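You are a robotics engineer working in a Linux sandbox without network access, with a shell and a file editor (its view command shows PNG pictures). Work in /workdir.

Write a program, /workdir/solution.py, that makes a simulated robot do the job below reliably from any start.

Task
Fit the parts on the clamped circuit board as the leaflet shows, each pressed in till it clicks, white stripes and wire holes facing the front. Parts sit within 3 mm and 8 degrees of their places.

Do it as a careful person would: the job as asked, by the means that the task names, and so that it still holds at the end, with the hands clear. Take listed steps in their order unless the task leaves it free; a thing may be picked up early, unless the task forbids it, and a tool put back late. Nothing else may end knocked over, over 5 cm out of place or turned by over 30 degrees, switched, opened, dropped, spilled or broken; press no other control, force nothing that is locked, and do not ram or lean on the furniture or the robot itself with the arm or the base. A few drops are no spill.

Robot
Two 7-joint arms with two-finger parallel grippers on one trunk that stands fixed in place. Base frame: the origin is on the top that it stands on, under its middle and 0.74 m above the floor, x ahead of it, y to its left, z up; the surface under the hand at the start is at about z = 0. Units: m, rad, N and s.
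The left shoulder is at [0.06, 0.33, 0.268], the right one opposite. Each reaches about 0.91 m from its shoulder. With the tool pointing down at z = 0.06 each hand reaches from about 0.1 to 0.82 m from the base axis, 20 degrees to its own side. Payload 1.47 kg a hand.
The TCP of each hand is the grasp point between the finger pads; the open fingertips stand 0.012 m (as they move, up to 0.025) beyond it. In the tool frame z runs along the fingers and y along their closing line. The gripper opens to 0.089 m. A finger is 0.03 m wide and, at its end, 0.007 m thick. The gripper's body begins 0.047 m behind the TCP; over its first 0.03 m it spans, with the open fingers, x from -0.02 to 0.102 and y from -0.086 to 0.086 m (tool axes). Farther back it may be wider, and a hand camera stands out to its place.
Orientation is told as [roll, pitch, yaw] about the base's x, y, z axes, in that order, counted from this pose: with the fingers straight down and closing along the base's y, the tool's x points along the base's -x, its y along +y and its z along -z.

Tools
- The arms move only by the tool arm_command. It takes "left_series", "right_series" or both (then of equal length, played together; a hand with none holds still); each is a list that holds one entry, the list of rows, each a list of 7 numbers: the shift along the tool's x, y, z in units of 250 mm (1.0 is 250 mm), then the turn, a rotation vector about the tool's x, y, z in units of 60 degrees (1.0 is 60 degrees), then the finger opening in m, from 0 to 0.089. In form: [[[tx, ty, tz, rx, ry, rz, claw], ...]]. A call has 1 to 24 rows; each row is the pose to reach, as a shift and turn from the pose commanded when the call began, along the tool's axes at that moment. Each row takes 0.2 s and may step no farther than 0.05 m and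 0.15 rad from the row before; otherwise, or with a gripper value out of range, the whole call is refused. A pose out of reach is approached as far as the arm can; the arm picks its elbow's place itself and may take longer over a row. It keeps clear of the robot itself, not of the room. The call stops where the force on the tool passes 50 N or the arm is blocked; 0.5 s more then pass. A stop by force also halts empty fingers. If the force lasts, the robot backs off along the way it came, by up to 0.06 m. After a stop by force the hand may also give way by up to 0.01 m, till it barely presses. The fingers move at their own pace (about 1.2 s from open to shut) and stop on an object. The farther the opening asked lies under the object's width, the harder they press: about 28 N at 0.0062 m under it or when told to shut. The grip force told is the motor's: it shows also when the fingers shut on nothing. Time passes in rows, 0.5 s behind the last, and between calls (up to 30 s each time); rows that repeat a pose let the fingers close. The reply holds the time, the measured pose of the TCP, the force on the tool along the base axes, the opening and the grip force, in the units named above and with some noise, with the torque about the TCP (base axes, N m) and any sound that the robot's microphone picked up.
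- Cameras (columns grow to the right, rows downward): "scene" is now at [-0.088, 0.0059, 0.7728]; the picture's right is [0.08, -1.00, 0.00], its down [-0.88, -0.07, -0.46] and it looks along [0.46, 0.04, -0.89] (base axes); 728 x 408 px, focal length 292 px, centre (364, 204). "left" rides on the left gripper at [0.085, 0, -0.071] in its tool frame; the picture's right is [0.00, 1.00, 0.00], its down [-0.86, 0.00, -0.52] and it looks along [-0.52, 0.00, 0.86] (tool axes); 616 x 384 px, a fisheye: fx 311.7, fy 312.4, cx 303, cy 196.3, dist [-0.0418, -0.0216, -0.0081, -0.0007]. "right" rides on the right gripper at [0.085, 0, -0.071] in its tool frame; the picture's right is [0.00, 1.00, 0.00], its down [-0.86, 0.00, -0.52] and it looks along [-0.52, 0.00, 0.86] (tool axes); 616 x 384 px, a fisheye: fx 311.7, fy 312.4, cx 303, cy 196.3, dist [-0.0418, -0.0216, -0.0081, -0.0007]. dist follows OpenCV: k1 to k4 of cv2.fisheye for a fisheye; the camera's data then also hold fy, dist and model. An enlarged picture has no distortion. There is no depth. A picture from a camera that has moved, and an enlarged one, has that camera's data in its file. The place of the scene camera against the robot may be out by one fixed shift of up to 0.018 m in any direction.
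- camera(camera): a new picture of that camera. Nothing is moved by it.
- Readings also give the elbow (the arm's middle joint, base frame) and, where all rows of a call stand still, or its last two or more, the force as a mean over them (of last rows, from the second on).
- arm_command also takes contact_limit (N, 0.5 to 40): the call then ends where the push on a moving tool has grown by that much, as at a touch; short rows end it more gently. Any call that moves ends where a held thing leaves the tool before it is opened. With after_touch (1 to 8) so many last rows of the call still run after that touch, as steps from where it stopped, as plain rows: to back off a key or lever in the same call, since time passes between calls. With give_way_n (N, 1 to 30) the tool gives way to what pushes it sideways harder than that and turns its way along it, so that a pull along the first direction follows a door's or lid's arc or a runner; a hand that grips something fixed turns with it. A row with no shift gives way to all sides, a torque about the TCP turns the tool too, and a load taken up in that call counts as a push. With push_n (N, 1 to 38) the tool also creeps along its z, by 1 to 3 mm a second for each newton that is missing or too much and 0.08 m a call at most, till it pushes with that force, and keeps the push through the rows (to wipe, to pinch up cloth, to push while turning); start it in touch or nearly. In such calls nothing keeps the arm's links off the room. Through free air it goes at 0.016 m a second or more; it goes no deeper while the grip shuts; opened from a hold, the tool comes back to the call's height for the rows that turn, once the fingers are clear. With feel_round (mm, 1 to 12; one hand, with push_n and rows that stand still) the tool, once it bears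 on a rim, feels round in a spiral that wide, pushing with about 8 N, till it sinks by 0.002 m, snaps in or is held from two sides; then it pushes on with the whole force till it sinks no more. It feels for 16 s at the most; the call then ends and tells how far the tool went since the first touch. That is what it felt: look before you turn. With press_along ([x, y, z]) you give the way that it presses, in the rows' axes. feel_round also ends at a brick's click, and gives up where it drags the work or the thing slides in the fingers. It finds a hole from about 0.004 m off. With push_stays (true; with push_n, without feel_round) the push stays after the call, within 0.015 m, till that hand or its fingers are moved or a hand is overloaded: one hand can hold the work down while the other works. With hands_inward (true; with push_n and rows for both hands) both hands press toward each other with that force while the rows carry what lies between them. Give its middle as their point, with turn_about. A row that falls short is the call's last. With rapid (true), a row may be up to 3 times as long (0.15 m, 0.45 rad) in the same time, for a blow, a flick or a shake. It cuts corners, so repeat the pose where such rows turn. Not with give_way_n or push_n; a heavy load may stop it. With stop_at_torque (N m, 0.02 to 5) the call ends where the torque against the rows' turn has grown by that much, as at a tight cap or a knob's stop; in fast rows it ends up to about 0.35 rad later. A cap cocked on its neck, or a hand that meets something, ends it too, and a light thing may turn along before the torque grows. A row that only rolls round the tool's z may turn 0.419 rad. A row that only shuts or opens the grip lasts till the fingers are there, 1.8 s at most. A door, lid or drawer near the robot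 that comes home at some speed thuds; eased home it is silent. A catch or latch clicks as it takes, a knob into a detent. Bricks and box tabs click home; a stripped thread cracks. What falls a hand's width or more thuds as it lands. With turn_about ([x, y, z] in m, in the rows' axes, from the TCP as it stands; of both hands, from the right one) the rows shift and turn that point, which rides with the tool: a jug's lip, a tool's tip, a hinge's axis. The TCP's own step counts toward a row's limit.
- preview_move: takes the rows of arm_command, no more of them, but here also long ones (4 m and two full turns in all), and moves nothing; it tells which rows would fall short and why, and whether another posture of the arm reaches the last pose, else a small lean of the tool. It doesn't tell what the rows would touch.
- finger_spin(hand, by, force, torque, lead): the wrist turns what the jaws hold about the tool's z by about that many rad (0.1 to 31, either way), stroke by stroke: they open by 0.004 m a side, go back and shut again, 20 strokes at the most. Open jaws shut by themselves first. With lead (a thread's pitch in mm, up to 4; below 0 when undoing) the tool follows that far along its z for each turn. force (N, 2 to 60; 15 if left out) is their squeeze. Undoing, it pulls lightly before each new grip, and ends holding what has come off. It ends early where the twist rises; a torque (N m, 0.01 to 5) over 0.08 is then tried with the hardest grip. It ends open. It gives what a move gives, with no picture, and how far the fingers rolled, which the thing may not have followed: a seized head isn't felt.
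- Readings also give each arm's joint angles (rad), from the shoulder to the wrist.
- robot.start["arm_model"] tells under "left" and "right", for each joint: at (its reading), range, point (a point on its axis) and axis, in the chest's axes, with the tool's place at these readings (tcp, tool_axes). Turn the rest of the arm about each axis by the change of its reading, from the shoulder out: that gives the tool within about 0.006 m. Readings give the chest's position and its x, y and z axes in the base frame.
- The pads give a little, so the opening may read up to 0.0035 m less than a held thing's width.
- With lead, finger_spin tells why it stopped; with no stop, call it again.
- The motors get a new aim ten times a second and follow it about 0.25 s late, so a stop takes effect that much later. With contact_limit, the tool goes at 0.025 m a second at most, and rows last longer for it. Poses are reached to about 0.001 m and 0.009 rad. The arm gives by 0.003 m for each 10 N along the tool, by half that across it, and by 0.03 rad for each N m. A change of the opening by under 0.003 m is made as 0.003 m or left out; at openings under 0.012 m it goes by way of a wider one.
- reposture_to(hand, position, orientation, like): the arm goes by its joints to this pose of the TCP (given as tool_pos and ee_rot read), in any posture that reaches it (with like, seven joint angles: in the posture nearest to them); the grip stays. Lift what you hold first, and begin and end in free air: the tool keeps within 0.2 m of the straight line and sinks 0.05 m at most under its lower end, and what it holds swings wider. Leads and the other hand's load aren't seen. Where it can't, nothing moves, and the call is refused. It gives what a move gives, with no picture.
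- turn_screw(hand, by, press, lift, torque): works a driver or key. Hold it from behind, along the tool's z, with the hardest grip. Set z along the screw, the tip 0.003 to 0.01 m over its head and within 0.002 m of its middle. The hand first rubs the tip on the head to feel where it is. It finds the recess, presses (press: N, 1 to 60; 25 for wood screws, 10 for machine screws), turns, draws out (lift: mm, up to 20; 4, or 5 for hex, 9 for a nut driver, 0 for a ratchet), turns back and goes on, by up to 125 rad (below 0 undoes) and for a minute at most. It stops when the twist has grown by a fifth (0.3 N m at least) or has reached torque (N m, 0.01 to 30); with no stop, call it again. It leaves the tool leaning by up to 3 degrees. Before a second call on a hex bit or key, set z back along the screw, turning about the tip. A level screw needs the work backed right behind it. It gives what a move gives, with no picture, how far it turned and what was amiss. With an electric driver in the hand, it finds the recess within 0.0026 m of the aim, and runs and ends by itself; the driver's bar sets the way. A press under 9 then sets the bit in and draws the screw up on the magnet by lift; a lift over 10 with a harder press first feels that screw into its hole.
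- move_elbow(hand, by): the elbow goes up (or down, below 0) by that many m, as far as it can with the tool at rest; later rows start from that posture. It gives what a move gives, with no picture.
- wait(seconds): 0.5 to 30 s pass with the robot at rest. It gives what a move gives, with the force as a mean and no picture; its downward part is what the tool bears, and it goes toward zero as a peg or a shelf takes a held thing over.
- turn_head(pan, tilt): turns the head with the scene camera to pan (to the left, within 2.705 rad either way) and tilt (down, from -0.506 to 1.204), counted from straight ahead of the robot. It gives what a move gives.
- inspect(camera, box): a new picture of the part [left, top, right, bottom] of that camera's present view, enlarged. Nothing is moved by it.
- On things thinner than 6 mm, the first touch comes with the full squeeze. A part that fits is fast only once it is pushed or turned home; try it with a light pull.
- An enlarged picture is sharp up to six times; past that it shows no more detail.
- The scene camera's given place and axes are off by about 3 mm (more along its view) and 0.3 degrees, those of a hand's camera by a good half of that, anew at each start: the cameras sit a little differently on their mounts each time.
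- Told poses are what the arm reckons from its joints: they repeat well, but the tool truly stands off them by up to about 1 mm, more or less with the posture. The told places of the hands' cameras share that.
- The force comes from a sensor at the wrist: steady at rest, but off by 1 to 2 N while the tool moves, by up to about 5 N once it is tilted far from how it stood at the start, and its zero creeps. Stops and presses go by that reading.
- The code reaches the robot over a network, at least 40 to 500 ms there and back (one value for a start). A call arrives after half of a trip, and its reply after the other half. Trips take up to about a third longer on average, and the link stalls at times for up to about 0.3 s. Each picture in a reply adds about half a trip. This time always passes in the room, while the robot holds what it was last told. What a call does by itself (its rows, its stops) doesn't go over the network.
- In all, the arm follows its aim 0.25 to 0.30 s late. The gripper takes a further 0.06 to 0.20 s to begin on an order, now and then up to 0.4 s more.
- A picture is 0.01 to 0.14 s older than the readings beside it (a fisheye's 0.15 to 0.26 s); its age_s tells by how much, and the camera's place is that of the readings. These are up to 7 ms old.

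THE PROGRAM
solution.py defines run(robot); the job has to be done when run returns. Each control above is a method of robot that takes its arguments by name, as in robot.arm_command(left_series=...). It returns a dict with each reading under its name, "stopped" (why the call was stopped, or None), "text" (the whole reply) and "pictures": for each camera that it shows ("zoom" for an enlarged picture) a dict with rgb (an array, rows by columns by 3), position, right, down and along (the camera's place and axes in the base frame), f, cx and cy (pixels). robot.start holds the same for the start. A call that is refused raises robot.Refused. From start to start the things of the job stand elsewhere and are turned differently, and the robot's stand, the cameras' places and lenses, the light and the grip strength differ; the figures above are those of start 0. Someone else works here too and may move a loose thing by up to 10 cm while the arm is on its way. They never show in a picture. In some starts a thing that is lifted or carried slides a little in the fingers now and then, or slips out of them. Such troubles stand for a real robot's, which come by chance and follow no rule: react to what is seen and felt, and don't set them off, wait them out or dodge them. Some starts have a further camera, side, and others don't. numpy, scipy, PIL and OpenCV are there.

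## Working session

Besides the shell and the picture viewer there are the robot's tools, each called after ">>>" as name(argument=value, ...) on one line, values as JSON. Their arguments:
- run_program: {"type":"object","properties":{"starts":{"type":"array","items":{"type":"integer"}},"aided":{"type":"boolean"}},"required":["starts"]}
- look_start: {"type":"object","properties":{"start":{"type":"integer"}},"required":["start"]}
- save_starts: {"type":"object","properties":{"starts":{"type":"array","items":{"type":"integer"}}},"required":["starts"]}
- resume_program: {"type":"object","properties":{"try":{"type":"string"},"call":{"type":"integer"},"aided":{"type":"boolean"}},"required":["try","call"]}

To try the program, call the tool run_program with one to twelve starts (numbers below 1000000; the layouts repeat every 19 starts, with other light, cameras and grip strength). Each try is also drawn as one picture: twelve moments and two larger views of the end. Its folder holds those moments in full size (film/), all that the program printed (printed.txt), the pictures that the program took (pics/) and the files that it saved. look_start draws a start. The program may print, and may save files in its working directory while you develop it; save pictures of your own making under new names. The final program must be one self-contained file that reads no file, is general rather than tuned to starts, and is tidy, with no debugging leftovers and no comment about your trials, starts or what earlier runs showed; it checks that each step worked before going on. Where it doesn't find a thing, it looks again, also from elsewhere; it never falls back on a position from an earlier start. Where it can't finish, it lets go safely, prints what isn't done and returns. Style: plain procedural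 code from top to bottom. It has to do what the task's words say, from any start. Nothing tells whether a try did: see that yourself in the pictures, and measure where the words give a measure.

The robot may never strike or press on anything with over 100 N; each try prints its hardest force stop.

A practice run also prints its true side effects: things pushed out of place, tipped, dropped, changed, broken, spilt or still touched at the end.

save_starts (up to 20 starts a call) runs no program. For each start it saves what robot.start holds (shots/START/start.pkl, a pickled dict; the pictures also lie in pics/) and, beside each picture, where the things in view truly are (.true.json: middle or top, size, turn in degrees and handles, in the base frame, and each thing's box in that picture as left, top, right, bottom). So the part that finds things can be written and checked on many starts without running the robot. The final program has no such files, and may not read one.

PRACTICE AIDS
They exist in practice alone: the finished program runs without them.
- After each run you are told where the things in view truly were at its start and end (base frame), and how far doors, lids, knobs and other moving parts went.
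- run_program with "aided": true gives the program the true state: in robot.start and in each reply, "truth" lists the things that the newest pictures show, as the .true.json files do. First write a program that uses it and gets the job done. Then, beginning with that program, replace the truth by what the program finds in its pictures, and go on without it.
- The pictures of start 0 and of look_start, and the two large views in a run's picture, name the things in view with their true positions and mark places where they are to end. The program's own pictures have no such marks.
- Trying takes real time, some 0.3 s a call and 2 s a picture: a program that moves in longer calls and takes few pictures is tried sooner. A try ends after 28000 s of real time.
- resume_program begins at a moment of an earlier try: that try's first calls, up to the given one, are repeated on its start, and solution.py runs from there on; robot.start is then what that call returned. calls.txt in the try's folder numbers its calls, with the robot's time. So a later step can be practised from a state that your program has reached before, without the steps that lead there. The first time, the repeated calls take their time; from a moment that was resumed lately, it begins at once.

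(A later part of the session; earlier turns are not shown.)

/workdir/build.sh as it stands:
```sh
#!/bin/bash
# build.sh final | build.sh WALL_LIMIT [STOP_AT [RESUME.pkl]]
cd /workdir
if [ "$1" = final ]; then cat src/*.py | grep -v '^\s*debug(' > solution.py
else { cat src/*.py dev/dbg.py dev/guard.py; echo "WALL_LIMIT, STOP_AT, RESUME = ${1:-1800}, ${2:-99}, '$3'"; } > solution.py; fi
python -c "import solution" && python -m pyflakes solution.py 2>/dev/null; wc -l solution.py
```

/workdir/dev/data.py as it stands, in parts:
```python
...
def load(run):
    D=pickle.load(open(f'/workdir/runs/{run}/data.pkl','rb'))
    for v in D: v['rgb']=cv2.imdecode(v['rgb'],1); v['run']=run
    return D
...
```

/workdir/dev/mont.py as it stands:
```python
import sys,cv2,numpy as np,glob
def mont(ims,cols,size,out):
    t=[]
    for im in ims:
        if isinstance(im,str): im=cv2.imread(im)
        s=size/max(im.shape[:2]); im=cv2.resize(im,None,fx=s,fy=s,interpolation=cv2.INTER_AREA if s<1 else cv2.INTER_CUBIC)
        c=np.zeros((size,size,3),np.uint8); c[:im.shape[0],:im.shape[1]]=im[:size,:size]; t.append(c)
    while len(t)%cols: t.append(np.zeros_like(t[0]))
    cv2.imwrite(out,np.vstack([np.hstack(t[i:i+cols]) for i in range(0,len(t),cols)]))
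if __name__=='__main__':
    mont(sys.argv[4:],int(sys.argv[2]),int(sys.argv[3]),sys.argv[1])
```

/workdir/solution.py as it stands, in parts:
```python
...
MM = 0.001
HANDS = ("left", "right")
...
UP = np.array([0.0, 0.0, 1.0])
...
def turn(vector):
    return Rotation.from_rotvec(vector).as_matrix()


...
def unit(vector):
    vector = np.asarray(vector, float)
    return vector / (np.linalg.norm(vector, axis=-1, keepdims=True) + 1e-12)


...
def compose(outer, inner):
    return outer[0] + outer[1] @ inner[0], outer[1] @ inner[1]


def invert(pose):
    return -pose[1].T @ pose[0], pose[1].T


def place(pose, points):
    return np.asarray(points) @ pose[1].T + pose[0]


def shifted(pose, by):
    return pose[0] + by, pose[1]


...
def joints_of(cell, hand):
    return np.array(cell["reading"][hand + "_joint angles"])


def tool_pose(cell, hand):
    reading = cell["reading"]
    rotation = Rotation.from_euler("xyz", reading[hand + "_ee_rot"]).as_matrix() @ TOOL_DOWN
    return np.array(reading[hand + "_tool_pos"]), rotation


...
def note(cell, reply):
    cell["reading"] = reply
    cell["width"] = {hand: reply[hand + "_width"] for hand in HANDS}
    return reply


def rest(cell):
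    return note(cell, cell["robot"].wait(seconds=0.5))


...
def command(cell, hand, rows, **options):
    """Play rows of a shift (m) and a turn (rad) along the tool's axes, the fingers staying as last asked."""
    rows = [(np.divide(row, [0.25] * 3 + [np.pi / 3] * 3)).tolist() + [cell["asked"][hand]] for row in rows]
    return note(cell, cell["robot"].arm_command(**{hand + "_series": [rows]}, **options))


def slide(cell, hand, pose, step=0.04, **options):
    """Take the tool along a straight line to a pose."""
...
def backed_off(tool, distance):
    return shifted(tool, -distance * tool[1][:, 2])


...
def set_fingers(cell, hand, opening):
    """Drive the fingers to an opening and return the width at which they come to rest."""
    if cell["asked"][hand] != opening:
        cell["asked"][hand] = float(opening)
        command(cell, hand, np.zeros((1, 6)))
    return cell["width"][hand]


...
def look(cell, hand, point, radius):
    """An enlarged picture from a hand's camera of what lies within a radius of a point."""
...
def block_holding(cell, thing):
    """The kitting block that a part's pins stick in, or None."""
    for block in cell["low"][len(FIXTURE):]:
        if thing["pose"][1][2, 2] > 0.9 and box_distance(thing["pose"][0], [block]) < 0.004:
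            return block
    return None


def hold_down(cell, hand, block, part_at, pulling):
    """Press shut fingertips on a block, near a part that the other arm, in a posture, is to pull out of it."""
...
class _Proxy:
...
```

```bash
cd /workdir; cat > dev/exp.py <<'E'

def run(robot):
    robot = _Proxy(robot, 300)
    import pickle
    cell = pickle.load(open('/workdir/runs/016_start26/cell10.pkl', 'rb')); cell['robot'] = robot; note(cell, robot.start)
    hand = 'left'; cell['asked'] = dict(cell['width']); cell["failed"] = {hand: [] for hand in HANDS}
    t0 = tool_pose(cell, hand); pose = (np.array([0.46, 0.2305, 0.012]), np.eye(3))
    def show(tag, wait=True):
        if wait: rest(cell)
        r = cell["reading"]; print(tag, ((tool_pose(cell, hand)[0] - t0[0]) / MM).round(1), r[hand + "_contact_force"], r[hand + "_moment"], r[hand + '_width'], r[hand + '_grasp_force'], r['right_contact_force'], r.get("heard") or '', r['stopped'] or '')
    block = block_holding(cell, {"pose": pose})
    inward = unit((block[0] - pose[0]) * (1, 1, 0))
    way = t0[1][:, 1] * np.sign(t0[1][:, 1] @ inward); print(way)
    rim = pose[0] + 0.011 * way - 0.002 * UP
    set_fingers(cell, hand, 0); show('grip', False)
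    for a in (0.3, 0.55):
        tilted = compose((rim, turn(a * np.cross(UP, way))), shifted(t0, -rim))
        slide(cell, hand, tilted); show('tilt', False)
    slide(cell, hand, backed_off(tilted, 0.012)); show('up', False)
    show('wait')
    look(cell, hand, pose[0], 0.12); show('look', False)
E
./build.sh 600; cat dev/exp.py >> solution.py
```

```text
1932 solution.py
```

>>> resume_program(try="017_start26", call=44, aided=true)

```text
start 26: the program ran to its end; ended at 79 s after 7 calls; force stops 0; side effects: none; picture: runs/025_start26/film.png
truly, at the start (base frame, m): mains terminal middle [0.515, 0.052, 0.007], turned 114.0 degrees; film capacitor middle [0.239, -0.099, 0.006], turned 158.0 degrees; ring choke middle [0.154, 0.255, 0.009], turned -69.0 degrees; dimming module middle [0.164, -0.227, 0.008], turned 146.0 degrees; bulk capacitor middle [0.225, 0.302, 0.011], turned 45.0 degrees; bulk capacitor middle [0.461, 0.231, 0.027], turned -44.0 degrees; power transformer middle [0.627, -0.297, 0.017], turned 38.0 degrees; transistor cooler middle [0.532, 0.253, 0.008], turned 90.0 degrees; output capacitor middle [0.212, -0.189, 0.008], turned -75.0 degrees; output capacitor middle [0.306, -0.221, 0.008], turned 57.0 degrees; output terminal middle [0.49, -0.402, 0.007], turned 84.0 degrees; right kitting block middle [0.359, -0.326, 0.006], turned -89.0 degrees; left kitting block middle [0.37, 0.23, 0.006], turned -90.0 degrees; leaflet middle [0.656, -0.018, 0.133], turned -87.0 degrees
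truly, at the end (base frame, m): mains terminal middle [0.515, 0.052, 0.007], turned 114.0 degrees; film capacitor middle [0.239, -0.099, 0.006], turned 158.0 degrees; ring choke middle [0.154, 0.255, 0.009], turned -69.0 degrees; dimming module middle [0.164, -0.227, 0.008], turned 146.0 degrees; bulk capacitor middle [0.225, 0.302, 0.011], turned 45.0 degrees; bulk capacitor middle [0.434, 0.219, 0.028], turned -53.0 degrees; power transformer middle [0.627, -0.297, 0.017], turned 38.0 degrees; transistor cooler middle [0.532, 0.253, 0.008], turned 90.0 degrees; output capacitor middle [0.212, -0.189, 0.008], turned -75.0 degrees; output capacitor middle [0.306, -0.221, 0.008], turned 57.0 degrees; output terminal middle [0.49, -0.402, 0.007], turned 84.0 degrees; left kitting block middle [0.345, 0.231, 0.006], turned -98.0 degrees; leaflet middle [0.656, -0.018, 0.133], turned -87.0 degrees; emptied bin middle [0.705, 0.47, 0.038], turned -93.0 degrees
[-0.806  0.592 -0.005]
grip [-0.1  0.2  0.1] [1.7, 0.4, 0.6] [-0.12, -0.37, 0.26] 0.0212 27.6 [-0.1, -0.1, 0.2]  
tilt [-11.8   8.3  -0.5] [0.2, 2.4, 1.0] [0.78, 0.6, -0.33] 0.0248 28.2 [-0.2, 0.0, 0.5]  
tilt [-15.5  11.8   2.4] [0.8, -0.9, 1.2] [0.3, 0.44, 0.05] 0.0292 27.7 [-0.3, -0.2, 0.2]  
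up [-24.3  17.4   9.4] [0.0, -0.1, 0.3] [0.02, 0.02, 0.01] 0.0 22.4 [-0.5, -0.1, -0.1]  stopped in row 1 (left hand): the held thing left the tool; the commanded pose is now the measured one
wait [-24.2  17.3   9.4] [0.2, -0.1, 0.1] [0.0, 0.05, 0.0] 0.0 22.6 [-0.5, 0.0, 0.1]  
look [-24.2  17.4   9.4] [0.0, -0.3, 0.1] [0.04, 0.02, 0.02] 0.0 22.8 [-0.5, -0.1, 0.1]
```

```bash
cd /workdir; cat > dev/exp.py <<'E'

def run(robot):
    robot = _Proxy(robot, 300)
    import pickle
    cell = pickle.load(open('/workdir/runs/016_start26/cell10.pkl', 'rb')); cell['robot'] = robot; note(cell, robot.start)
    hand = 'left'; cell['asked'] = dict(cell['width']); cell["failed"] = {hand: [] for hand in HANDS}
    t0 = tool_pose(cell, hand); pose = (np.array([0.46, 0.2305, 0.012]), np.eye(3))
    def show(tag, wait=True):
        if wait: rest(cell)
        r = cell["reading"]; print(tag, ((tool_pose(cell, hand)[0] - t0[0]) / MM).round(1), r[hand + "_contact_force"], r[hand + "_moment"], r[hand + '_width'], r[hand + '_grasp_force'], r['right_contact_force'], r.get("heard") or '', r['stopped'] or '')
    block = block_holding(cell, {"pose": pose})
    inward = unit((block[0] - pose[0]) * (1, 1, 0))
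    way = t0[1][:, 1] * np.sign(t0[1][:, 1] @ inward); print(way)
    print(hold_down(cell, 'right', block, pose[0], joints_of(cell, hand)), tool_pose(cell, 'right')[0]); show('held')
    t0 = shifted(t0, -0.008 * UP); slide(cell, hand, t0)
    set_fingers(cell, hand, 0); show('grip', False)
    for a in (0.004, 0.008, 0.012, 0.016, 0.022):
        slide(cell, hand, shifted(t0, -way * a)); show('side', False)
    slide(cell, hand, shifted(t0, -way * a + 0.015 * UP)); show('up', False)
    show('wait')
    look(cell, hand, pose[0], 0.12); show('look', False)
E
./build.sh 600; cat dev/exp.py >> solution.py
```

```text
1932 solution.py
```

>>> resume_program(try="017_start26", call=44, aided=true)

```text
start 26: the program ran to its end; ended at 94 s after 18 calls; force stops 0; side effects: db rack0 is still touched; db bulk1 is still touched; picture: runs/026_start26/film.png
truly, at the start (base frame, m): mains terminal middle [0.515, 0.052, 0.007], turned 114.0 degrees; film capacitor middle [0.239, -0.099, 0.006], turned 158.0 degrees; ring choke middle [0.154, 0.255, 0.009], turned -69.0 degrees; dimming module middle [0.164, -0.227, 0.008], turned 146.0 degrees; bulk capacitor middle [0.225, 0.302, 0.011], turned 45.0 degrees; bulk capacitor middle [0.461, 0.231, 0.027], turned -44.0 degrees; power transformer middle [0.627, -0.297, 0.017], turned 38.0 degrees; transistor cooler middle [0.532, 0.253, 0.008], turned 90.0 degrees; output capacitor middle [0.212, -0.189, 0.008], turned -75.0 degrees; output capacitor middle [0.306, -0.221, 0.008], turned 57.0 degrees; output terminal middle [0.49, -0.402, 0.007], turned 84.0 degrees; right kitting block middle [0.359, -0.326, 0.006], turned -89.0 degrees; left kitting block middle [0.37, 0.23, 0.006],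 turned -90.0 degrees; leaflet middle [0.656, -0.018, 0.133], turned -87.0 degrees
truly, at the end (base frame, m): mains terminal middle [0.515, 0.052, 0.007], turned 114.0 degrees; film capacitor middle [0.239, -0.099, 0.006], turned 158.0 degrees; ring choke middle [0.154, 0.255, 0.009], turned -69.0 degrees; dimming module middle [0.164, -0.227, 0.008], turned 146.0 degrees; bulk capacitor middle [0.225, 0.302, 0.011], turned 45.0 degrees; bulk capacitor middle [0.473, 0.207, 0.028], turned -57.0 degrees; power transformer middle [0.627, -0.297, 0.017], turned 38.0 degrees; transistor cooler middle [0.532, 0.253, 0.008], turned 90.0 degrees; output capacitor middle [0.212, -0.189, 0.008], turned -75.0 degrees; output capacitor middle [0.306, -0.221, 0.008], turned 57.0 degrees; left kitting block middle [0.384, 0.224, 0.006], turned -101.0 degrees; leaflet middle [0.656, -0.018, 0.133], turned -87.0 degrees; emptied bin middle [0.705, 0.47, 0.038], turned -93.0 degrees
[-0.806  0.592 -0.005]
True [0.357 0.22  0.04 ]
held [-0.1  0.3  0.2] [0.0, 0.0, 0.2] [0.01, 0.0, 0.0] 0.0356 0.1 [-5.4, -9.7, 23.0]  
grip [ 0.4  1.5 -0.4] [0.6, 2.9, 0.0] [-0.02, -0.11, 0.37] 0.0212 27.2 [-5.2, -9.1, 22.7]  
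side [ 0.5  0.5 -0.2] [0.0, 6.5, 0.0] [0.04, -0.04, 0.14] 0.0216 27.6 [-5.7, -10.1, 23.6]  
side [ 6.5 -6.3 -1. ] [-3.3, 2.5, -0.1] [-0.42, -0.05, 0.15] 0.0216 27.4 [-0.4, -5.6, 21.8]  
side [ 7.3 -6.5 -1.1] [-5.8, 4.2, -2.1] [-0.22, 0.12, 0.11] 0.0216 27.5 [0.9, -5.3, 21.9]  
side [ 13.3 -12.4  -1. ] [-4.7, 0.6, -4.2] [-0.24, 0.24, 0.25] 0.022 28.2 [5.1, -3.8, 19.5]  
side [15.8 -9.5 -0.1] [-9.9, 13.6, 0.6] [0.66, 0.26, -0.37] 0.0216 28.5 [3.1, -7.5, 23.5]  
up [ 16.3 -14.4   9.8] [-5.9, 4.8, -13.0] [0.09, -0.02, -0.01] 0.022 28.3 [4.2, -7.3, 22.1]  
wait [ 18.  -15.3  11.9] [-3.9, 6.9, -10.0] [0.65, 0.19, -0.43] 0.0216 28.3 [4.0, -9.6, 20.2]  
look [ 18.9 -14.2  14.8] [-3.3, 6.5, -5.9] [0.41, 0.15, -0.39] 0.0216 28.6 [4.7, -7.6, 21.8]
```

```bash
cd /workdir; python dev/mont.py pics/m.png 2 600 runs/016_start26/d066_examine.jpg runs/016_start26/d067_lastlook.jpg $(ls runs/025_start26/pics/*png | tail -1) $(ls runs/026_start26/pics/*png | tail -1)
```

```text
(no output)
```

View /workdir/pics/m.png

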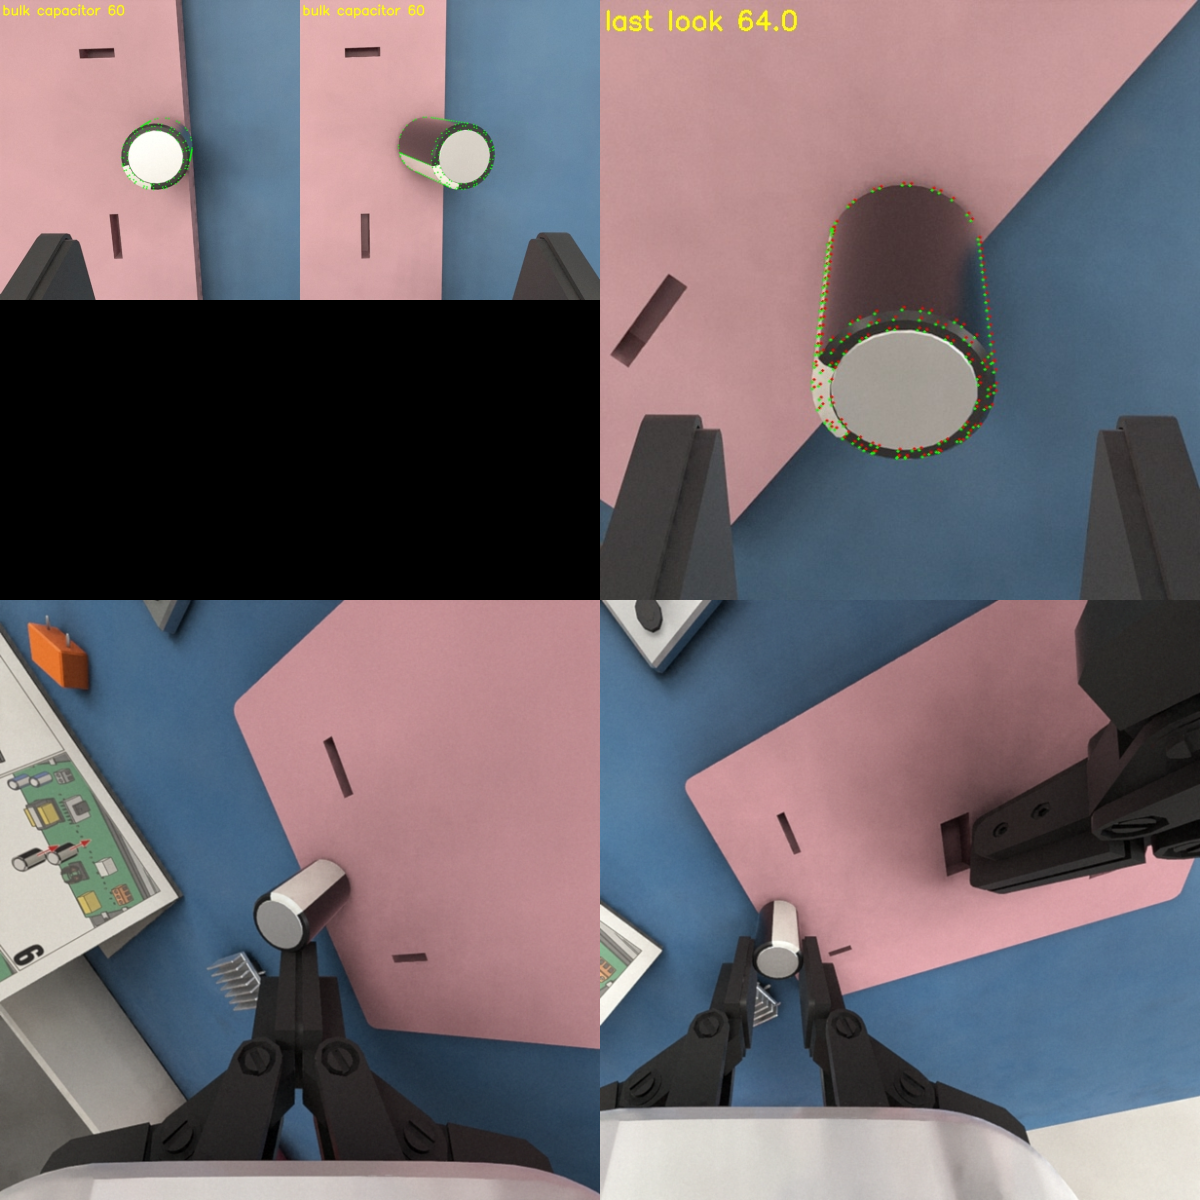

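```bash
cd /workdir; cat > dev/exp.py <<'E'

def run(robot):
    robot = _Proxy(robot, 300)
    import pickle
    cell = pickle.load(open('/workdir/runs/016_start26/cell10.pkl', 'rb')); cell['robot'] = robot; note(cell, robot.start)
    hand = 'left'; cell['asked'] = dict(cell['width']); cell["failed"] = {hand: [] for hand in HANDS}
    t0 = tool_pose(cell, hand); pose = (np.array([0.46, 0.2305, 0.012]), np.eye(3))
    def show(tag, wait=False):
        if wait: rest(cell)
        r = cell["reading"]; print(tag, ((tool_pose(cell, hand)[0] - t0[0]) / MM).round(1), r[hand + "_contact_force"], r[hand + "_moment"], r[hand + '_width'], r['right_contact_force'], r.get("heard") or '', r['stopped'] or '')
        T = robot.camera(camera='left')['truth']
        if tag == 'held': print([t for t in T if 'bulk' in t['name']][:1])
        print('     ', [[v for k, v in t.items() if k in ('centre', 'middle', 'yaw', 'yaw_deg', 'turn', 'turned')] for t in T if ('bulk' in t['name'] or 'left kit' in t['name'])])
    block = block_holding(cell, {"pose": pose})
    print(hold_down(cell, 'right', block, pose[0], joints_of(cell, hand)), tool_pose(cell, 'right')[0]); show('held')
    t0 = shifted(t0, -0.008 * UP); slide(cell, hand, t0)
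    set_fingers(cell, hand, 0); show('grip', False)
    for a, z in ((0.5, 2), (1.0, 3), (0, 4), (-0.6, 5), (-1.2, 6), (0, 14)):
        slide(cell, hand, (t0[0] + z * MM * UP, turn(UP * a) @ t0[1])); show(f'twist {a}', False)
E
./build.sh 600; cat dev/exp.py >> solution.py
```

```text
1932 solution.py
```

>>> resume_program(try="017_start26", call=44, aided=true)

```text
start 26: the program ran to its end; ended at 99 s after 22 calls; force stops 0; side effects: db rack0 is still touched; db bulk1 is still touched; picture: runs/027_start26/film.png
truly, at the start (base frame, m): mains terminal middle [0.515, 0.052, 0.007], turned 114.0 degrees; film capacitor middle [0.239, -0.099, 0.006], turned 158.0 degrees; ring choke middle [0.154, 0.255, 0.009], turned -69.0 degrees; dimming module middle [0.164, -0.227, 0.008], turned 146.0 degrees; bulk capacitor middle [0.225, 0.302, 0.011], turned 45.0 degrees; bulk capacitor middle [0.461, 0.231, 0.027], turned -44.0 degrees; power transformer middle [0.627, -0.297, 0.017], turned 38.0 degrees; transistor cooler middle [0.532, 0.253, 0.008], turned 90.0 degrees; output capacitor middle [0.212, -0.189, 0.008], turned -75.0 degrees; output capacitor middle [0.306, -0.221, 0.008], turned 57.0 degrees; output terminal middle [0.49, -0.402, 0.007], turned 84.0 degrees; right kitting block middle [0.359, -0.326, 0.006], turned -89.0 degrees; left kitting block middle [0.37, 0.23, 0.006], turned -90.0 degrees; leaflet middle [0.656, -0.018, 0.133], turned -87.0 degrees
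truly, at the end (base frame, m): mains terminal middle [0.515, 0.052, 0.007], turned 114.0 degrees; film capacitor middle [0.239, -0.099, 0.006], turned 158.0 degrees; ring choke middle [0.154, 0.255, 0.009], turned -69.0 degrees; dimming module middle [0.164, -0.227, 0.008], turned 146.0 degrees; bulk capacitor middle [0.225, 0.302, 0.011], turned 45.0 degrees; bulk capacitor middle [0.461, 0.228, 0.028], turned -49.0 degrees; power transformer middle [0.627, -0.297, 0.017], turned 38.0 degrees; transistor cooler middle [0.532, 0.253, 0.008], turned 90.0 degrees; output capacitor middle [0.212, -0.189, 0.008], turned -75.0 degrees; output capacitor middle [0.306, -0.221, 0.008], turned 57.0 degrees; left kitting block middle [0.37, 0.23, 0.006], turned -91.0 degrees; leaflet middle [0.656, -0.018, 0.133], turned -87.0 degrees; emptied bin middle [0.705, 0.47, 0.038], turned -93.0 degrees
True [0.358 0.221 0.04 ]
held [-0.1  0.3  0.2] [0.0, 0.1, 0.2] [-0.02, 0.0, 0.01] 0.0356 [-4.0, -8.5, 21.1]  
[{'name': 'bulk capacitor', 'centre': [0.225, 0.302, 0.011], 'size': [0.022, 0.022, 0.041], 'yaw': 45.0, 'tilt': 90, 'foot_top_z': [0.0, 0.022]}]
      [[[0.225, 0.302, 0.011], 45.0], [[0.461, 0.231, 0.027], -45.0], [[0.37, 0.23, 0.006], -90.0]]
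grip [0.3 1.6 0.3] [0.4, 3.3, -0.1] [-0.02, -0.32, 0.38] 0.0212 [-3.2, -6.6, 20.8]  
      [[[0.225, 0.302, 0.011], 45.0], [[0.461, 0.231, 0.027], -46.0], [[0.37, 0.23, 0.006], -90.0]]
twist 0.5 [-1.2 -0.5  0.2] [-1.7, 5.2, 1.6] [0.21, 0.25, -0.16] 0.0216 [-3.5, -7.2, 21.0]  
      [[[0.225, 0.302, 0.011], 45.0], [[0.46, 0.231, 0.027], -46.0], [[0.37, 0.231, 0.006], -90.0]]
twist 1.0 [ 0.  -1.7  2.4] [2.5, -2.3, -8.1] [-0.22, -0.12, 0.25] 0.0216 [-3.7, -6.6, 21.6]  
      [[[0.225, 0.302, 0.011], 45.0], [[0.46, 0.233, 0.027], -46.0], [[0.37, 0.232, 0.006], -90.0]]
twist 0 [0.  2.9 5. ] [-3.1, 10.1, 1.0] [0.68, 0.3, -0.28] 0.0216 [-5.4, -9.7, 25.5]  
      [[[0.225, 0.302, 0.011], 45.0], [[0.461, 0.233, 0.028], -47.0], [[0.37, 0.232, 0.006], -90.0]]
twist -0.6 [1.9 2.1 6.5] [0.2, 5.8, -4.9] [-0.2, -0.07, 0.24] 0.0216 [-4.0, -7.2, 23.2]  
      [[[0.225, 0.302, 0.011], 45.0], [[0.461, 0.232, 0.028], -48.0], [[0.37, 0.232, 0.006], -90.0]]
twist -1.2 [0.7 0.6 7.4] [0.7, 11.2, -0.1] [0.1, 0.0, 0.27] 0.0212 [-3.7, -6.3, 22.5]  
      [[[0.225, 0.302, 0.011], 45.0], [[0.461, 0.232, 0.028], -49.0], [[0.37, 0.232, 0.006], -90.0]]
twist 0 [-0.7 -2.9  9.4] [5.8, 2.8, -13.2] [-0.09, -0.33, 0.31] 0.0216 [-5.3, -11.0, 25.1]  
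      [[[0.225, 0.302, 0.011], 45.0], [[0.461, 0.228, 0.028], -49.0], [[0.37, 0.229, 0.006], -91.0]]
```

```bash
cd /workdir; python - <<'E'
s=open('dev/exp.py').read()
i=s.index("    for a, z in ((0.5")
s=s[:i]+'''    y = t0[1][:, 1]
    for k, a in enumerate((0.25, -0.25, 0.3, -0.3, 0.35, -0.35, 0.35, -0.35, 0)):
        tilted = shifted(compose((pose[0], turn(a * np.cross(UP, y))), shifted(t0, -pose[0])), (3 + k) * MM * UP)
        slide(cell, hand, tilted); show(f'rock {a}')
'''
s=s.replace("('centre', 'middle', 'yaw', 'yaw_deg', 'turn', 'turned')","('centre','yaw','tilt','foot_top_z')").replace("if ('bulk' in t['name'] or 'left kit' in t['name'])","if ('bulk' in t['name'] and t['centre'][0]>.3 or 'left kit' in t['name'])")
open('dev/exp.py','w').write(s)
E
./build.sh 600; cat dev/exp.py >> solution.py
```

```text
1932 solution.py
```

>>> resume_program(try="017_start26", call=44, aided=true)

```text
start 26: the program ran to its end; ended at 103 s after 28 calls; force stops 0; side effects: db rack0 is still touched; db bulk1 is still touched; picture: runs/028_start26/film.png
truly, at the start (base frame, m): mains terminal middle [0.515, 0.052, 0.007], turned 114.0 degrees; film capacitor middle [0.239, -0.099, 0.006], turned 158.0 degrees; ring choke middle [0.154, 0.255, 0.009], turned -69.0 degrees; dimming module middle [0.164, -0.227, 0.008], turned 146.0 degrees; bulk capacitor middle [0.225, 0.302, 0.011], turned 45.0 degrees; bulk capacitor middle [0.461, 0.231, 0.027], turned -44.0 degrees; power transformer middle [0.627, -0.297, 0.017], turned 38.0 degrees; transistor cooler middle [0.532, 0.253, 0.008], turned 90.0 degrees; output capacitor middle [0.212, -0.189, 0.008], turned -75.0 degrees; output capacitor middle [0.306, -0.221, 0.008],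 turned 57.0 degrees; output terminal middle [0.49, -0.402, 0.007], turned 84.0 degrees; right kitting block middle [0.359, -0.326, 0.006], turned -89.0 degrees; left kitting block middle [0.37, 0.23, 0.006], turned -90.0 degrees; leaflet middle [0.656, -0.018, 0.133], turned -87.0 degrees
truly, at the end (base frame, m): mains terminal middle [0.515, 0.052, 0.007], turned 114.0 degrees; film capacitor middle [0.239, -0.099, 0.006], turned 158.0 degrees; ring choke middle [0.154, 0.255, 0.009], turned -69.0 degrees; dimming module middle [0.164, -0.227, 0.008], turned 146.0 degrees; bulk capacitor middle [0.225, 0.302, 0.011], turned 45.0 degrees; bulk capacitor middle [0.463, 0.232, 0.029], turned -47.0 degrees; power transformer middle [0.627, -0.297, 0.017], turned 38.0 degrees; transistor cooler middle [0.532, 0.253, 0.008], turned 90.0 degrees; output capacitor middle [0.212, -0.189, 0.008], turned -75.0 degrees; output capacitor middle [0.306, -0.221, 0.008], turned 57.0 degrees; left kitting block middle [0.372, 0.231, 0.006], turned -90.0 degrees; leaflet middle [0.656, -0.018, 0.133], turned -87.0 degrees; emptied bin middle [0.705, 0.47, 0.038], turned -93.0 degrees
True [0.359 0.221 0.04 ]
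held [-0.1  0.4  0.2] [0.0, -0.1, 0.2] [0.02, 0.01, 0.0] 0.0356 [-4.2, -7.6, 19.1]  
[{'name': 'bulk capacitor', 'centre': [0.225, 0.302, 0.011], 'size': [0.022, 0.022, 0.041], 'yaw': 45.0, 'tilt': 90, 'foot_top_z': [0.0, 0.022]}]
      [[[0.461, 0.231, 0.027], -45.0, 0, [0.007, 0.048]], [[0.37, 0.23, 0.006], -90.0, 0, [0.0, 0.012]]]
grip [-0.2  0.6  0.3] [0.2, 2.4, 0.4] [-0.09, -0.29, 0.4] 0.0216 [-6.3, -11.7, 24.7]  
      [[[0.461, 0.231, 0.027], -46.0, 0, [0.007, 0.048]], [[0.37, 0.23, 0.006], -90.0, 0, [0.0, 0.012]]]
rock 0.25 [-4.4  3.9  0.7] [6.8, -0.6, 0.2] [0.89, 0.6, -0.21] 0.0256 [-2.4, -5.4, 18.9]  
      [[[0.459, 0.233, 0.027], -48.0, 5, [0.006, 0.049]], [[0.37, 0.232, 0.006], -89.0, 0, [0.0, 0.012]]]
rock -0.25 [ 3.5 -0.4  3. ] [-1.4, 8.4, -2.2] [-0.55, -0.45, -0.04] 0.0248 [-3.5, -6.3, 20.8]  
      [[[0.463, 0.233, 0.028], -43.0, 6, [0.006, 0.05]], [[0.37, 0.232, 0.006], -89.0, 0, [0.0, 0.012]]]
rock 0.3 [-7.2  1.7  4.2] [2.4, -3.9, -2.7] [0.12, 0.63, 0.23] 0.0256 [-3.8, -5.7, 22.4]  
      [[[0.459, 0.233, 0.027], -46.0, 6, [0.006, 0.049]], [[0.37, 0.232, 0.006], -89.0, 0, [0.0, 0.012]]]
rock -0.3 [ 6.2 -1.   4.3] [-6.3, 7.3, 2.4] [-0.6, -0.02, -0.16] 0.0248 [-2.8, -5.1, 21.5]  
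      [[[0.464, 0.233, 0.028], -47.0, 7, [0.006, 0.05]], [[0.371, 0.232, 0.006], -90.0, 0, [0.0, 0.012]]]
rock 0.35 [-6.9  3.   6.5] [-0.3, 1.6, 2.2] [0.49, 0.33, -0.3] 0.0259 [-2.9, -6.1, 22.1]  
      [[[0.46, 0.232, 0.028], -46.0, 7, [0.006, 0.05]], [[0.371, 0.232, 0.006], -90.0, 0, [0.0, 0.012]]]
rock -0.35 [ 7.7 -2.1  6.9] [-2.4, 11.2, -1.3] [-0.32, -0.76, 0.05] 0.0256 [-3.2, -6.5, 23.0]  
      [[[0.464, 0.232, 0.028], -47.0, 7, [0.006, 0.051]], [[0.371, 0.232, 0.006], -90.0, 0, [0.0, 0.012]]]
rock 0.35 [-8.1  1.8  8.1] [-2.6, 3.6, 4.3] [0.11, 0.43, 0.13] 0.0256 [-2.5, -5.3, 21.6]  
      [[[0.459, 0.232, 0.028], -46.0, 9, [0.006, 0.051]], [[0.371, 0.232, 0.006], -90.0, 0, [0.0, 0.012]]]
rock -0.35 [ 7.5 -3.2  7.5] [-4.9, 7.8, 1.5] [-0.5, -0.45, 0.02] 0.0252 [-2.4, -5.4, 21.6]  
      [[[0.465, 0.232, 0.029], -47.0, 9, [0.006, 0.052]], [[0.372, 0.231, 0.006], -90.0, 0, [0.0, 0.012]]]
rock 0 [ 1.  -1.1 10.3] [-1.9, 5.9, 0.2] [0.08, 0.09, 0.23] 0.0216 [-2.1, -5.6, 21.5]  
      [[[0.463, 0.232, 0.029], -47.0, 2, [0.008, 0.05]], [[0.372, 0.231, 0.006], -90.0, 0, [0.0, 0.012]]]
```

```bash
cd /workdir; python - <<'E'
s=open('dev/exp.py').read()
i=s.index("    y = t0[1][:, 1]")
s=s[:i]+'''    for k in range(6):
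        about = place(invert(tool_pose(cell, hand)), pose[0])
        angles = 0.14 * np.array([1, 2, 3, 2, 1, 0, -1, -2, -3, -2, -1, 0] * 2)
        rows = [np.concatenate([about - turn([a, 0, 0]) @ about - [0, 0, 0.004 + 0.00025 * i], [a, 0, 0]]) for i, a in enumerate(angles)]
        command(cell, hand, rows); show(f'rocked {k}')
        if cell["reading"][hand + "_contact_force"][2] > -1 and abs(cell["reading"][hand + "_moment"][2]) < 0.06: break
        set_fingers(cell, hand, 0.03); slide(cell, hand, t0); set_fingers(cell, hand, 0)
'''
open('dev/exp.py','w').write(s)
E
./build.sh 600; cat dev/exp.py >> solution.py
```

```text
1932 solution.py
```

>>> resume_program(try="017_start26", call=44, aided=true)

```text
start 26: the program ran to its end; ended at 121 s after 27 calls; force stops 0; side effects: db rack0 is still touched; db bulk1 is still touched; picture: runs/029_start26/film.png
truly, at the start (base frame, m): mains terminal middle [0.515, 0.052, 0.007], turned 114.0 degrees; film capacitor middle [0.239, -0.099, 0.006], turned 158.0 degrees; ring choke middle [0.154, 0.255, 0.009], turned -69.0 degrees; dimming module middle [0.164, -0.227, 0.008], turned 146.0 degrees; bulk capacitor middle [0.225, 0.302, 0.011], turned 45.0 degrees; bulk capacitor middle [0.461, 0.231, 0.027], turned -44.0 degrees; power transformer middle [0.627, -0.297, 0.017], turned 38.0 degrees; transistor cooler middle [0.532, 0.253, 0.008], turned 90.0 degrees; output capacitor middle [0.212, -0.189, 0.008], turned -75.0 degrees; output capacitor middle [0.306, -0.221, 0.008], turned 57.0 degrees; output terminal middle [0.49, -0.402, 0.007], turned 84.0 degrees; right kitting block middle [0.359, -0.326, 0.006], turned -89.0 degrees; left kitting block middle [0.37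, 0.23, 0.006], turned -90.0 degrees; leaflet middle [0.656, -0.018, 0.133], turned -87.0 degrees
truly, at the end (base frame, m): mains terminal middle [0.515, 0.052, 0.007], turned 114.0 degrees; film capacitor middle [0.239, -0.099, 0.006], turned 158.0 degrees; ring choke middle [0.154, 0.255, 0.009], turned -69.0 degrees; dimming module middle [0.164, -0.227, 0.008], turned 146.0 degrees; bulk capacitor middle [0.225, 0.302, 0.011], turned 45.0 degrees; bulk capacitor middle [0.46, 0.228, 0.04], turned -49.0 degrees; power transformer middle [0.627, -0.297, 0.017], turned 38.0 degrees; transistor cooler middle [0.532, 0.253, 0.008], turned 90.0 degrees; output capacitor middle [0.212, -0.189, 0.008], turned -75.0 degrees; output capacitor middle [0.306, -0.221, 0.008], turned 57.0 degrees; left kitting block middle [0.372, 0.23, 0.006], turned -92.0 degrees; leaflet middle [0.656, -0.018, 0.133], turned -87.0 degrees; emptied bin middle [0.705, 0.47, 0.038], turned -93.0 degrees
True [0.359 0.221 0.04 ]
held [-0.1  0.4  0.2] [-0.1, 0.1, 0.0] [0.0, -0.01, 0.0] 0.0356 [-3.2, -6.7, 19.8]  
[{'name': 'bulk capacitor', 'centre': [0.225, 0.302, 0.011], 'size': [0.022, 0.022, 0.041], 'yaw': 45.0, 'tilt': 90, 'foot_top_z': [0.0, 0.022]}]
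      [[[0.461, 0.231, 0.027], -45.0, 0, [0.007, 0.048]], [[0.37, 0.23, 0.006], -90.0, 0, [0.0, 0.012]]]
grip [-0.2  1.  -0.1] [1.3, 3.3, -0.5] [-0.04, -0.43, 0.4] 0.0212 [-3.8, -7.6, 22.0]  
      [[[0.461, 0.231, 0.027], -46.0, 1, [0.007, 0.048]], [[0.37, 0.23, 0.006], -90.0, 0, [0.0, 0.012]]]
rocked 0 [-0.6  0.7  9.6] [1.3, 1.7, -1.0] [-0.07, 0.06, 0.14] 0.0216 [-3.5, -5.5, 22.7]  
      [[[0.461, 0.232, 0.028], -48.0, 0, [0.007, 0.048]], [[0.37, 0.232, 0.006], -90.0, 0, [0.0, 0.012]]]
rocked 1 [ 0.3  1.8 10.2] [2.2, 1.5, -2.5] [-0.24, 0.07, 0.28] 0.0216 [-1.9, -2.1, 22.1]  
      [[[0.461, 0.232, 0.028], -48.0, 0, [0.008, 0.049]], [[0.37, 0.233, 0.006], -91.0, 0, [0.0, 0.012]]]
rocked 2 [2.5 1.9 9.7] [2.9, 2.2, -1.1] [-0.26, -0.12, 0.3] 0.0216 [-1.5, -2.0, 21.2]  
      [[[0.462, 0.23, 0.029], -47.0, 0, [0.009, 0.05]], [[0.371, 0.232, 0.006], -91.0, 0, [0.0, 0.012]]]
rocked 3 [-0.3 -0.4 10. ] [-0.2, 0.2, -0.4] [-0.02, -0.03, 0.01] 0.0216 [-0.9, -3.9, 21.8]  
      [[[0.46, 0.229, 0.04], -49.0, 5, [0.019, 0.062]], [[0.372, 0.23, 0.006], -92.0, 0, [0.0, 0.012]]]
```

```bash
cd /workdir && ls -la . src dev | head -80 && wc -l src/*.py && cat build.sh
```

```text
.:
total 144
drwxr-xr-x  9 agent agent  4096 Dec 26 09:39 .
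drwxr-xr-x 22 root  root   4096 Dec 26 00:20 ..
-rwxr-xr-x  1 agent agent   385 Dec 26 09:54 build.sh
drwxr-xr-x  2 agent agent  4096 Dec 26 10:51 dev
drwxr-xr-x  3 agent agent  4096 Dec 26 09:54 keep
-rwxr-xr-x  1 agent agent   392 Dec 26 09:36 lg
drwxr-xr-x  2 agent agent  4096 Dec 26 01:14 pics
drwxr-xr-x 43 agent agent  4096 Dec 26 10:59 runs
drwxr-xr-x 21 agent agent  4096 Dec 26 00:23 shots
-rw-r--r--  1 agent agent 99932 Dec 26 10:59 solution.py
drwxr-xr-x  2 agent agent  4096 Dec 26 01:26 src
drwxr-xr-x  3 agent agent  4096 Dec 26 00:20 start0

dev:
total 211444
drwxr-xr-x 2 agent agent      4096 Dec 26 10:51 .
drwxr-xr-x 9 agent agent      4096 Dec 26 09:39 ..
-rw-r--r-- 1 agent agent      3110 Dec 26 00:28 base.py
-rw-r--r-- 1 agent agent      3366 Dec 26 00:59 cal.pkl
-rw-r--r-- 1 agent agent      1617 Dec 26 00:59 cal.py
-rw-r--r-- 1 agent agent      3827 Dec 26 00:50 collect.py
-rw-r--r-- 1 agent agent       270 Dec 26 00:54 data.py
-rw-r--r-- 1 agent agent      2818 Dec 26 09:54 dbg.py
-rw-r--r-- 1 agent agent       508 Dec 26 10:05 ed.py
-rw-r--r-- 1 agent agent      1811 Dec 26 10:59 exp.py
-rw-r--r-- 1 agent agent      6191 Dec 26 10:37 fake.py
-rw-r--r-- 1 agent agent      1746 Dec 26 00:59 fing.py
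-rw-r--r-- 1 agent agent  50104347 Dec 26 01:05 fit0.pkl
-rw-r--r-- 1 agent agent 166299618 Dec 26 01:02 fit1.pkl
-rw-r--r-- 1 agent agent      1109 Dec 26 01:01 fit1.py
-rw-r--r-- 1 agent agent      1969 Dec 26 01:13 fit2.py
-rw-r--r-- 1 agent agent      1878 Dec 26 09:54 guard.py
-rw-r--r-- 1 agent agent      2018 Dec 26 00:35 kin0.py
-rw-r--r-- 1 agent agent      1614 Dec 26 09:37 lib.py
-rw-r--r-- 1 agent agent       598 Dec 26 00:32 mont.py
-rw-r--r-- 1 agent agent      1132 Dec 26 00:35 mot0.py
-rw-r--r-- 1 agent agent       398 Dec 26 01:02 ov.py
-rw-r--r-- 1 agent agent      2954 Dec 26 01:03 shape.py
-rw-r--r-- 1 agent agent       423 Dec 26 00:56 showkind.py
-rw-r--r-- 1 agent agent      2462 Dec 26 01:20 sv.py
-rw-r--r-- 1 agent agent      1238 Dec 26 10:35 t1.py
-rw-r--r-- 1 agent agent       307 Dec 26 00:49 truth.py
-rw-r--r-- 1 agent agent       548 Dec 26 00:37 util.py

src:
total 116
drwxr-xr-x 2 agent agent  4096 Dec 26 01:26 .
drwxr-xr-x 9 agent agent  4096 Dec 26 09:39 ..
-rw-r--r-- 1 agent agent  3025 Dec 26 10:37 a_head.py
-rw-r--r-- 1 agent agent  8409 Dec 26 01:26 b_models.py
-rw-r--r-- 1 agent agent 15989 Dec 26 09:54 c_vision.py
-rw-r--r-- 1 agent agent  3249 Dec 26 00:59 c_xboard.py
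-rw-r--r-- 1 agent agent  7723 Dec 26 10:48 d_arms.py
-rw-r--r-- 1 agent agent  9436 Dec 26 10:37 e_move.py
-rw-r--r-- 1 agent agent  1651 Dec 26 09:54 f_calib.py
-rw-r--r-- 1 agent agent 12243 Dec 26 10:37 f_survey.py
-rw-r--r-- 1 agent agent  6614 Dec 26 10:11 g_find.py
-rw-r--r-- 1 agent agent 15184 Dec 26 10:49 h_grasp.py
-rw-r--r-- 1 agent agent  9860 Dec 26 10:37 i_fit.py
   94 src/a_head.py
  154 src/b_models.py
  295 src/c_vision.py
   56 src/c_xboard.py
  150 src/d_arms.py
  201 src/e_move.py
   31 src/f_calib.py
  244 src/f_survey.py
  139 src/g_find.py
  283 src/h_grasp.py
  205 src/i_fit.py
 1852 total
#!/bin/bash
# build.sh final | build.sh WALL_LIMIT [STOP_AT [RESUME.pkl]]
cd /workdir
if [ "$1" = final ]; then cat src/*.py | grep -v '^\s*debug(' > solution.py
else { cat src/*.py dev/dbg.py dev/guard.py; echo "WALL_LIMIT, STOP_AT, RESUME = ${1:-1800}, ${2:-99}, '$3'"; } > solution.py; fi
python -c "import solution" && python -m pyflakes solution.py 2>/dev/null; wc -l solution.py
```

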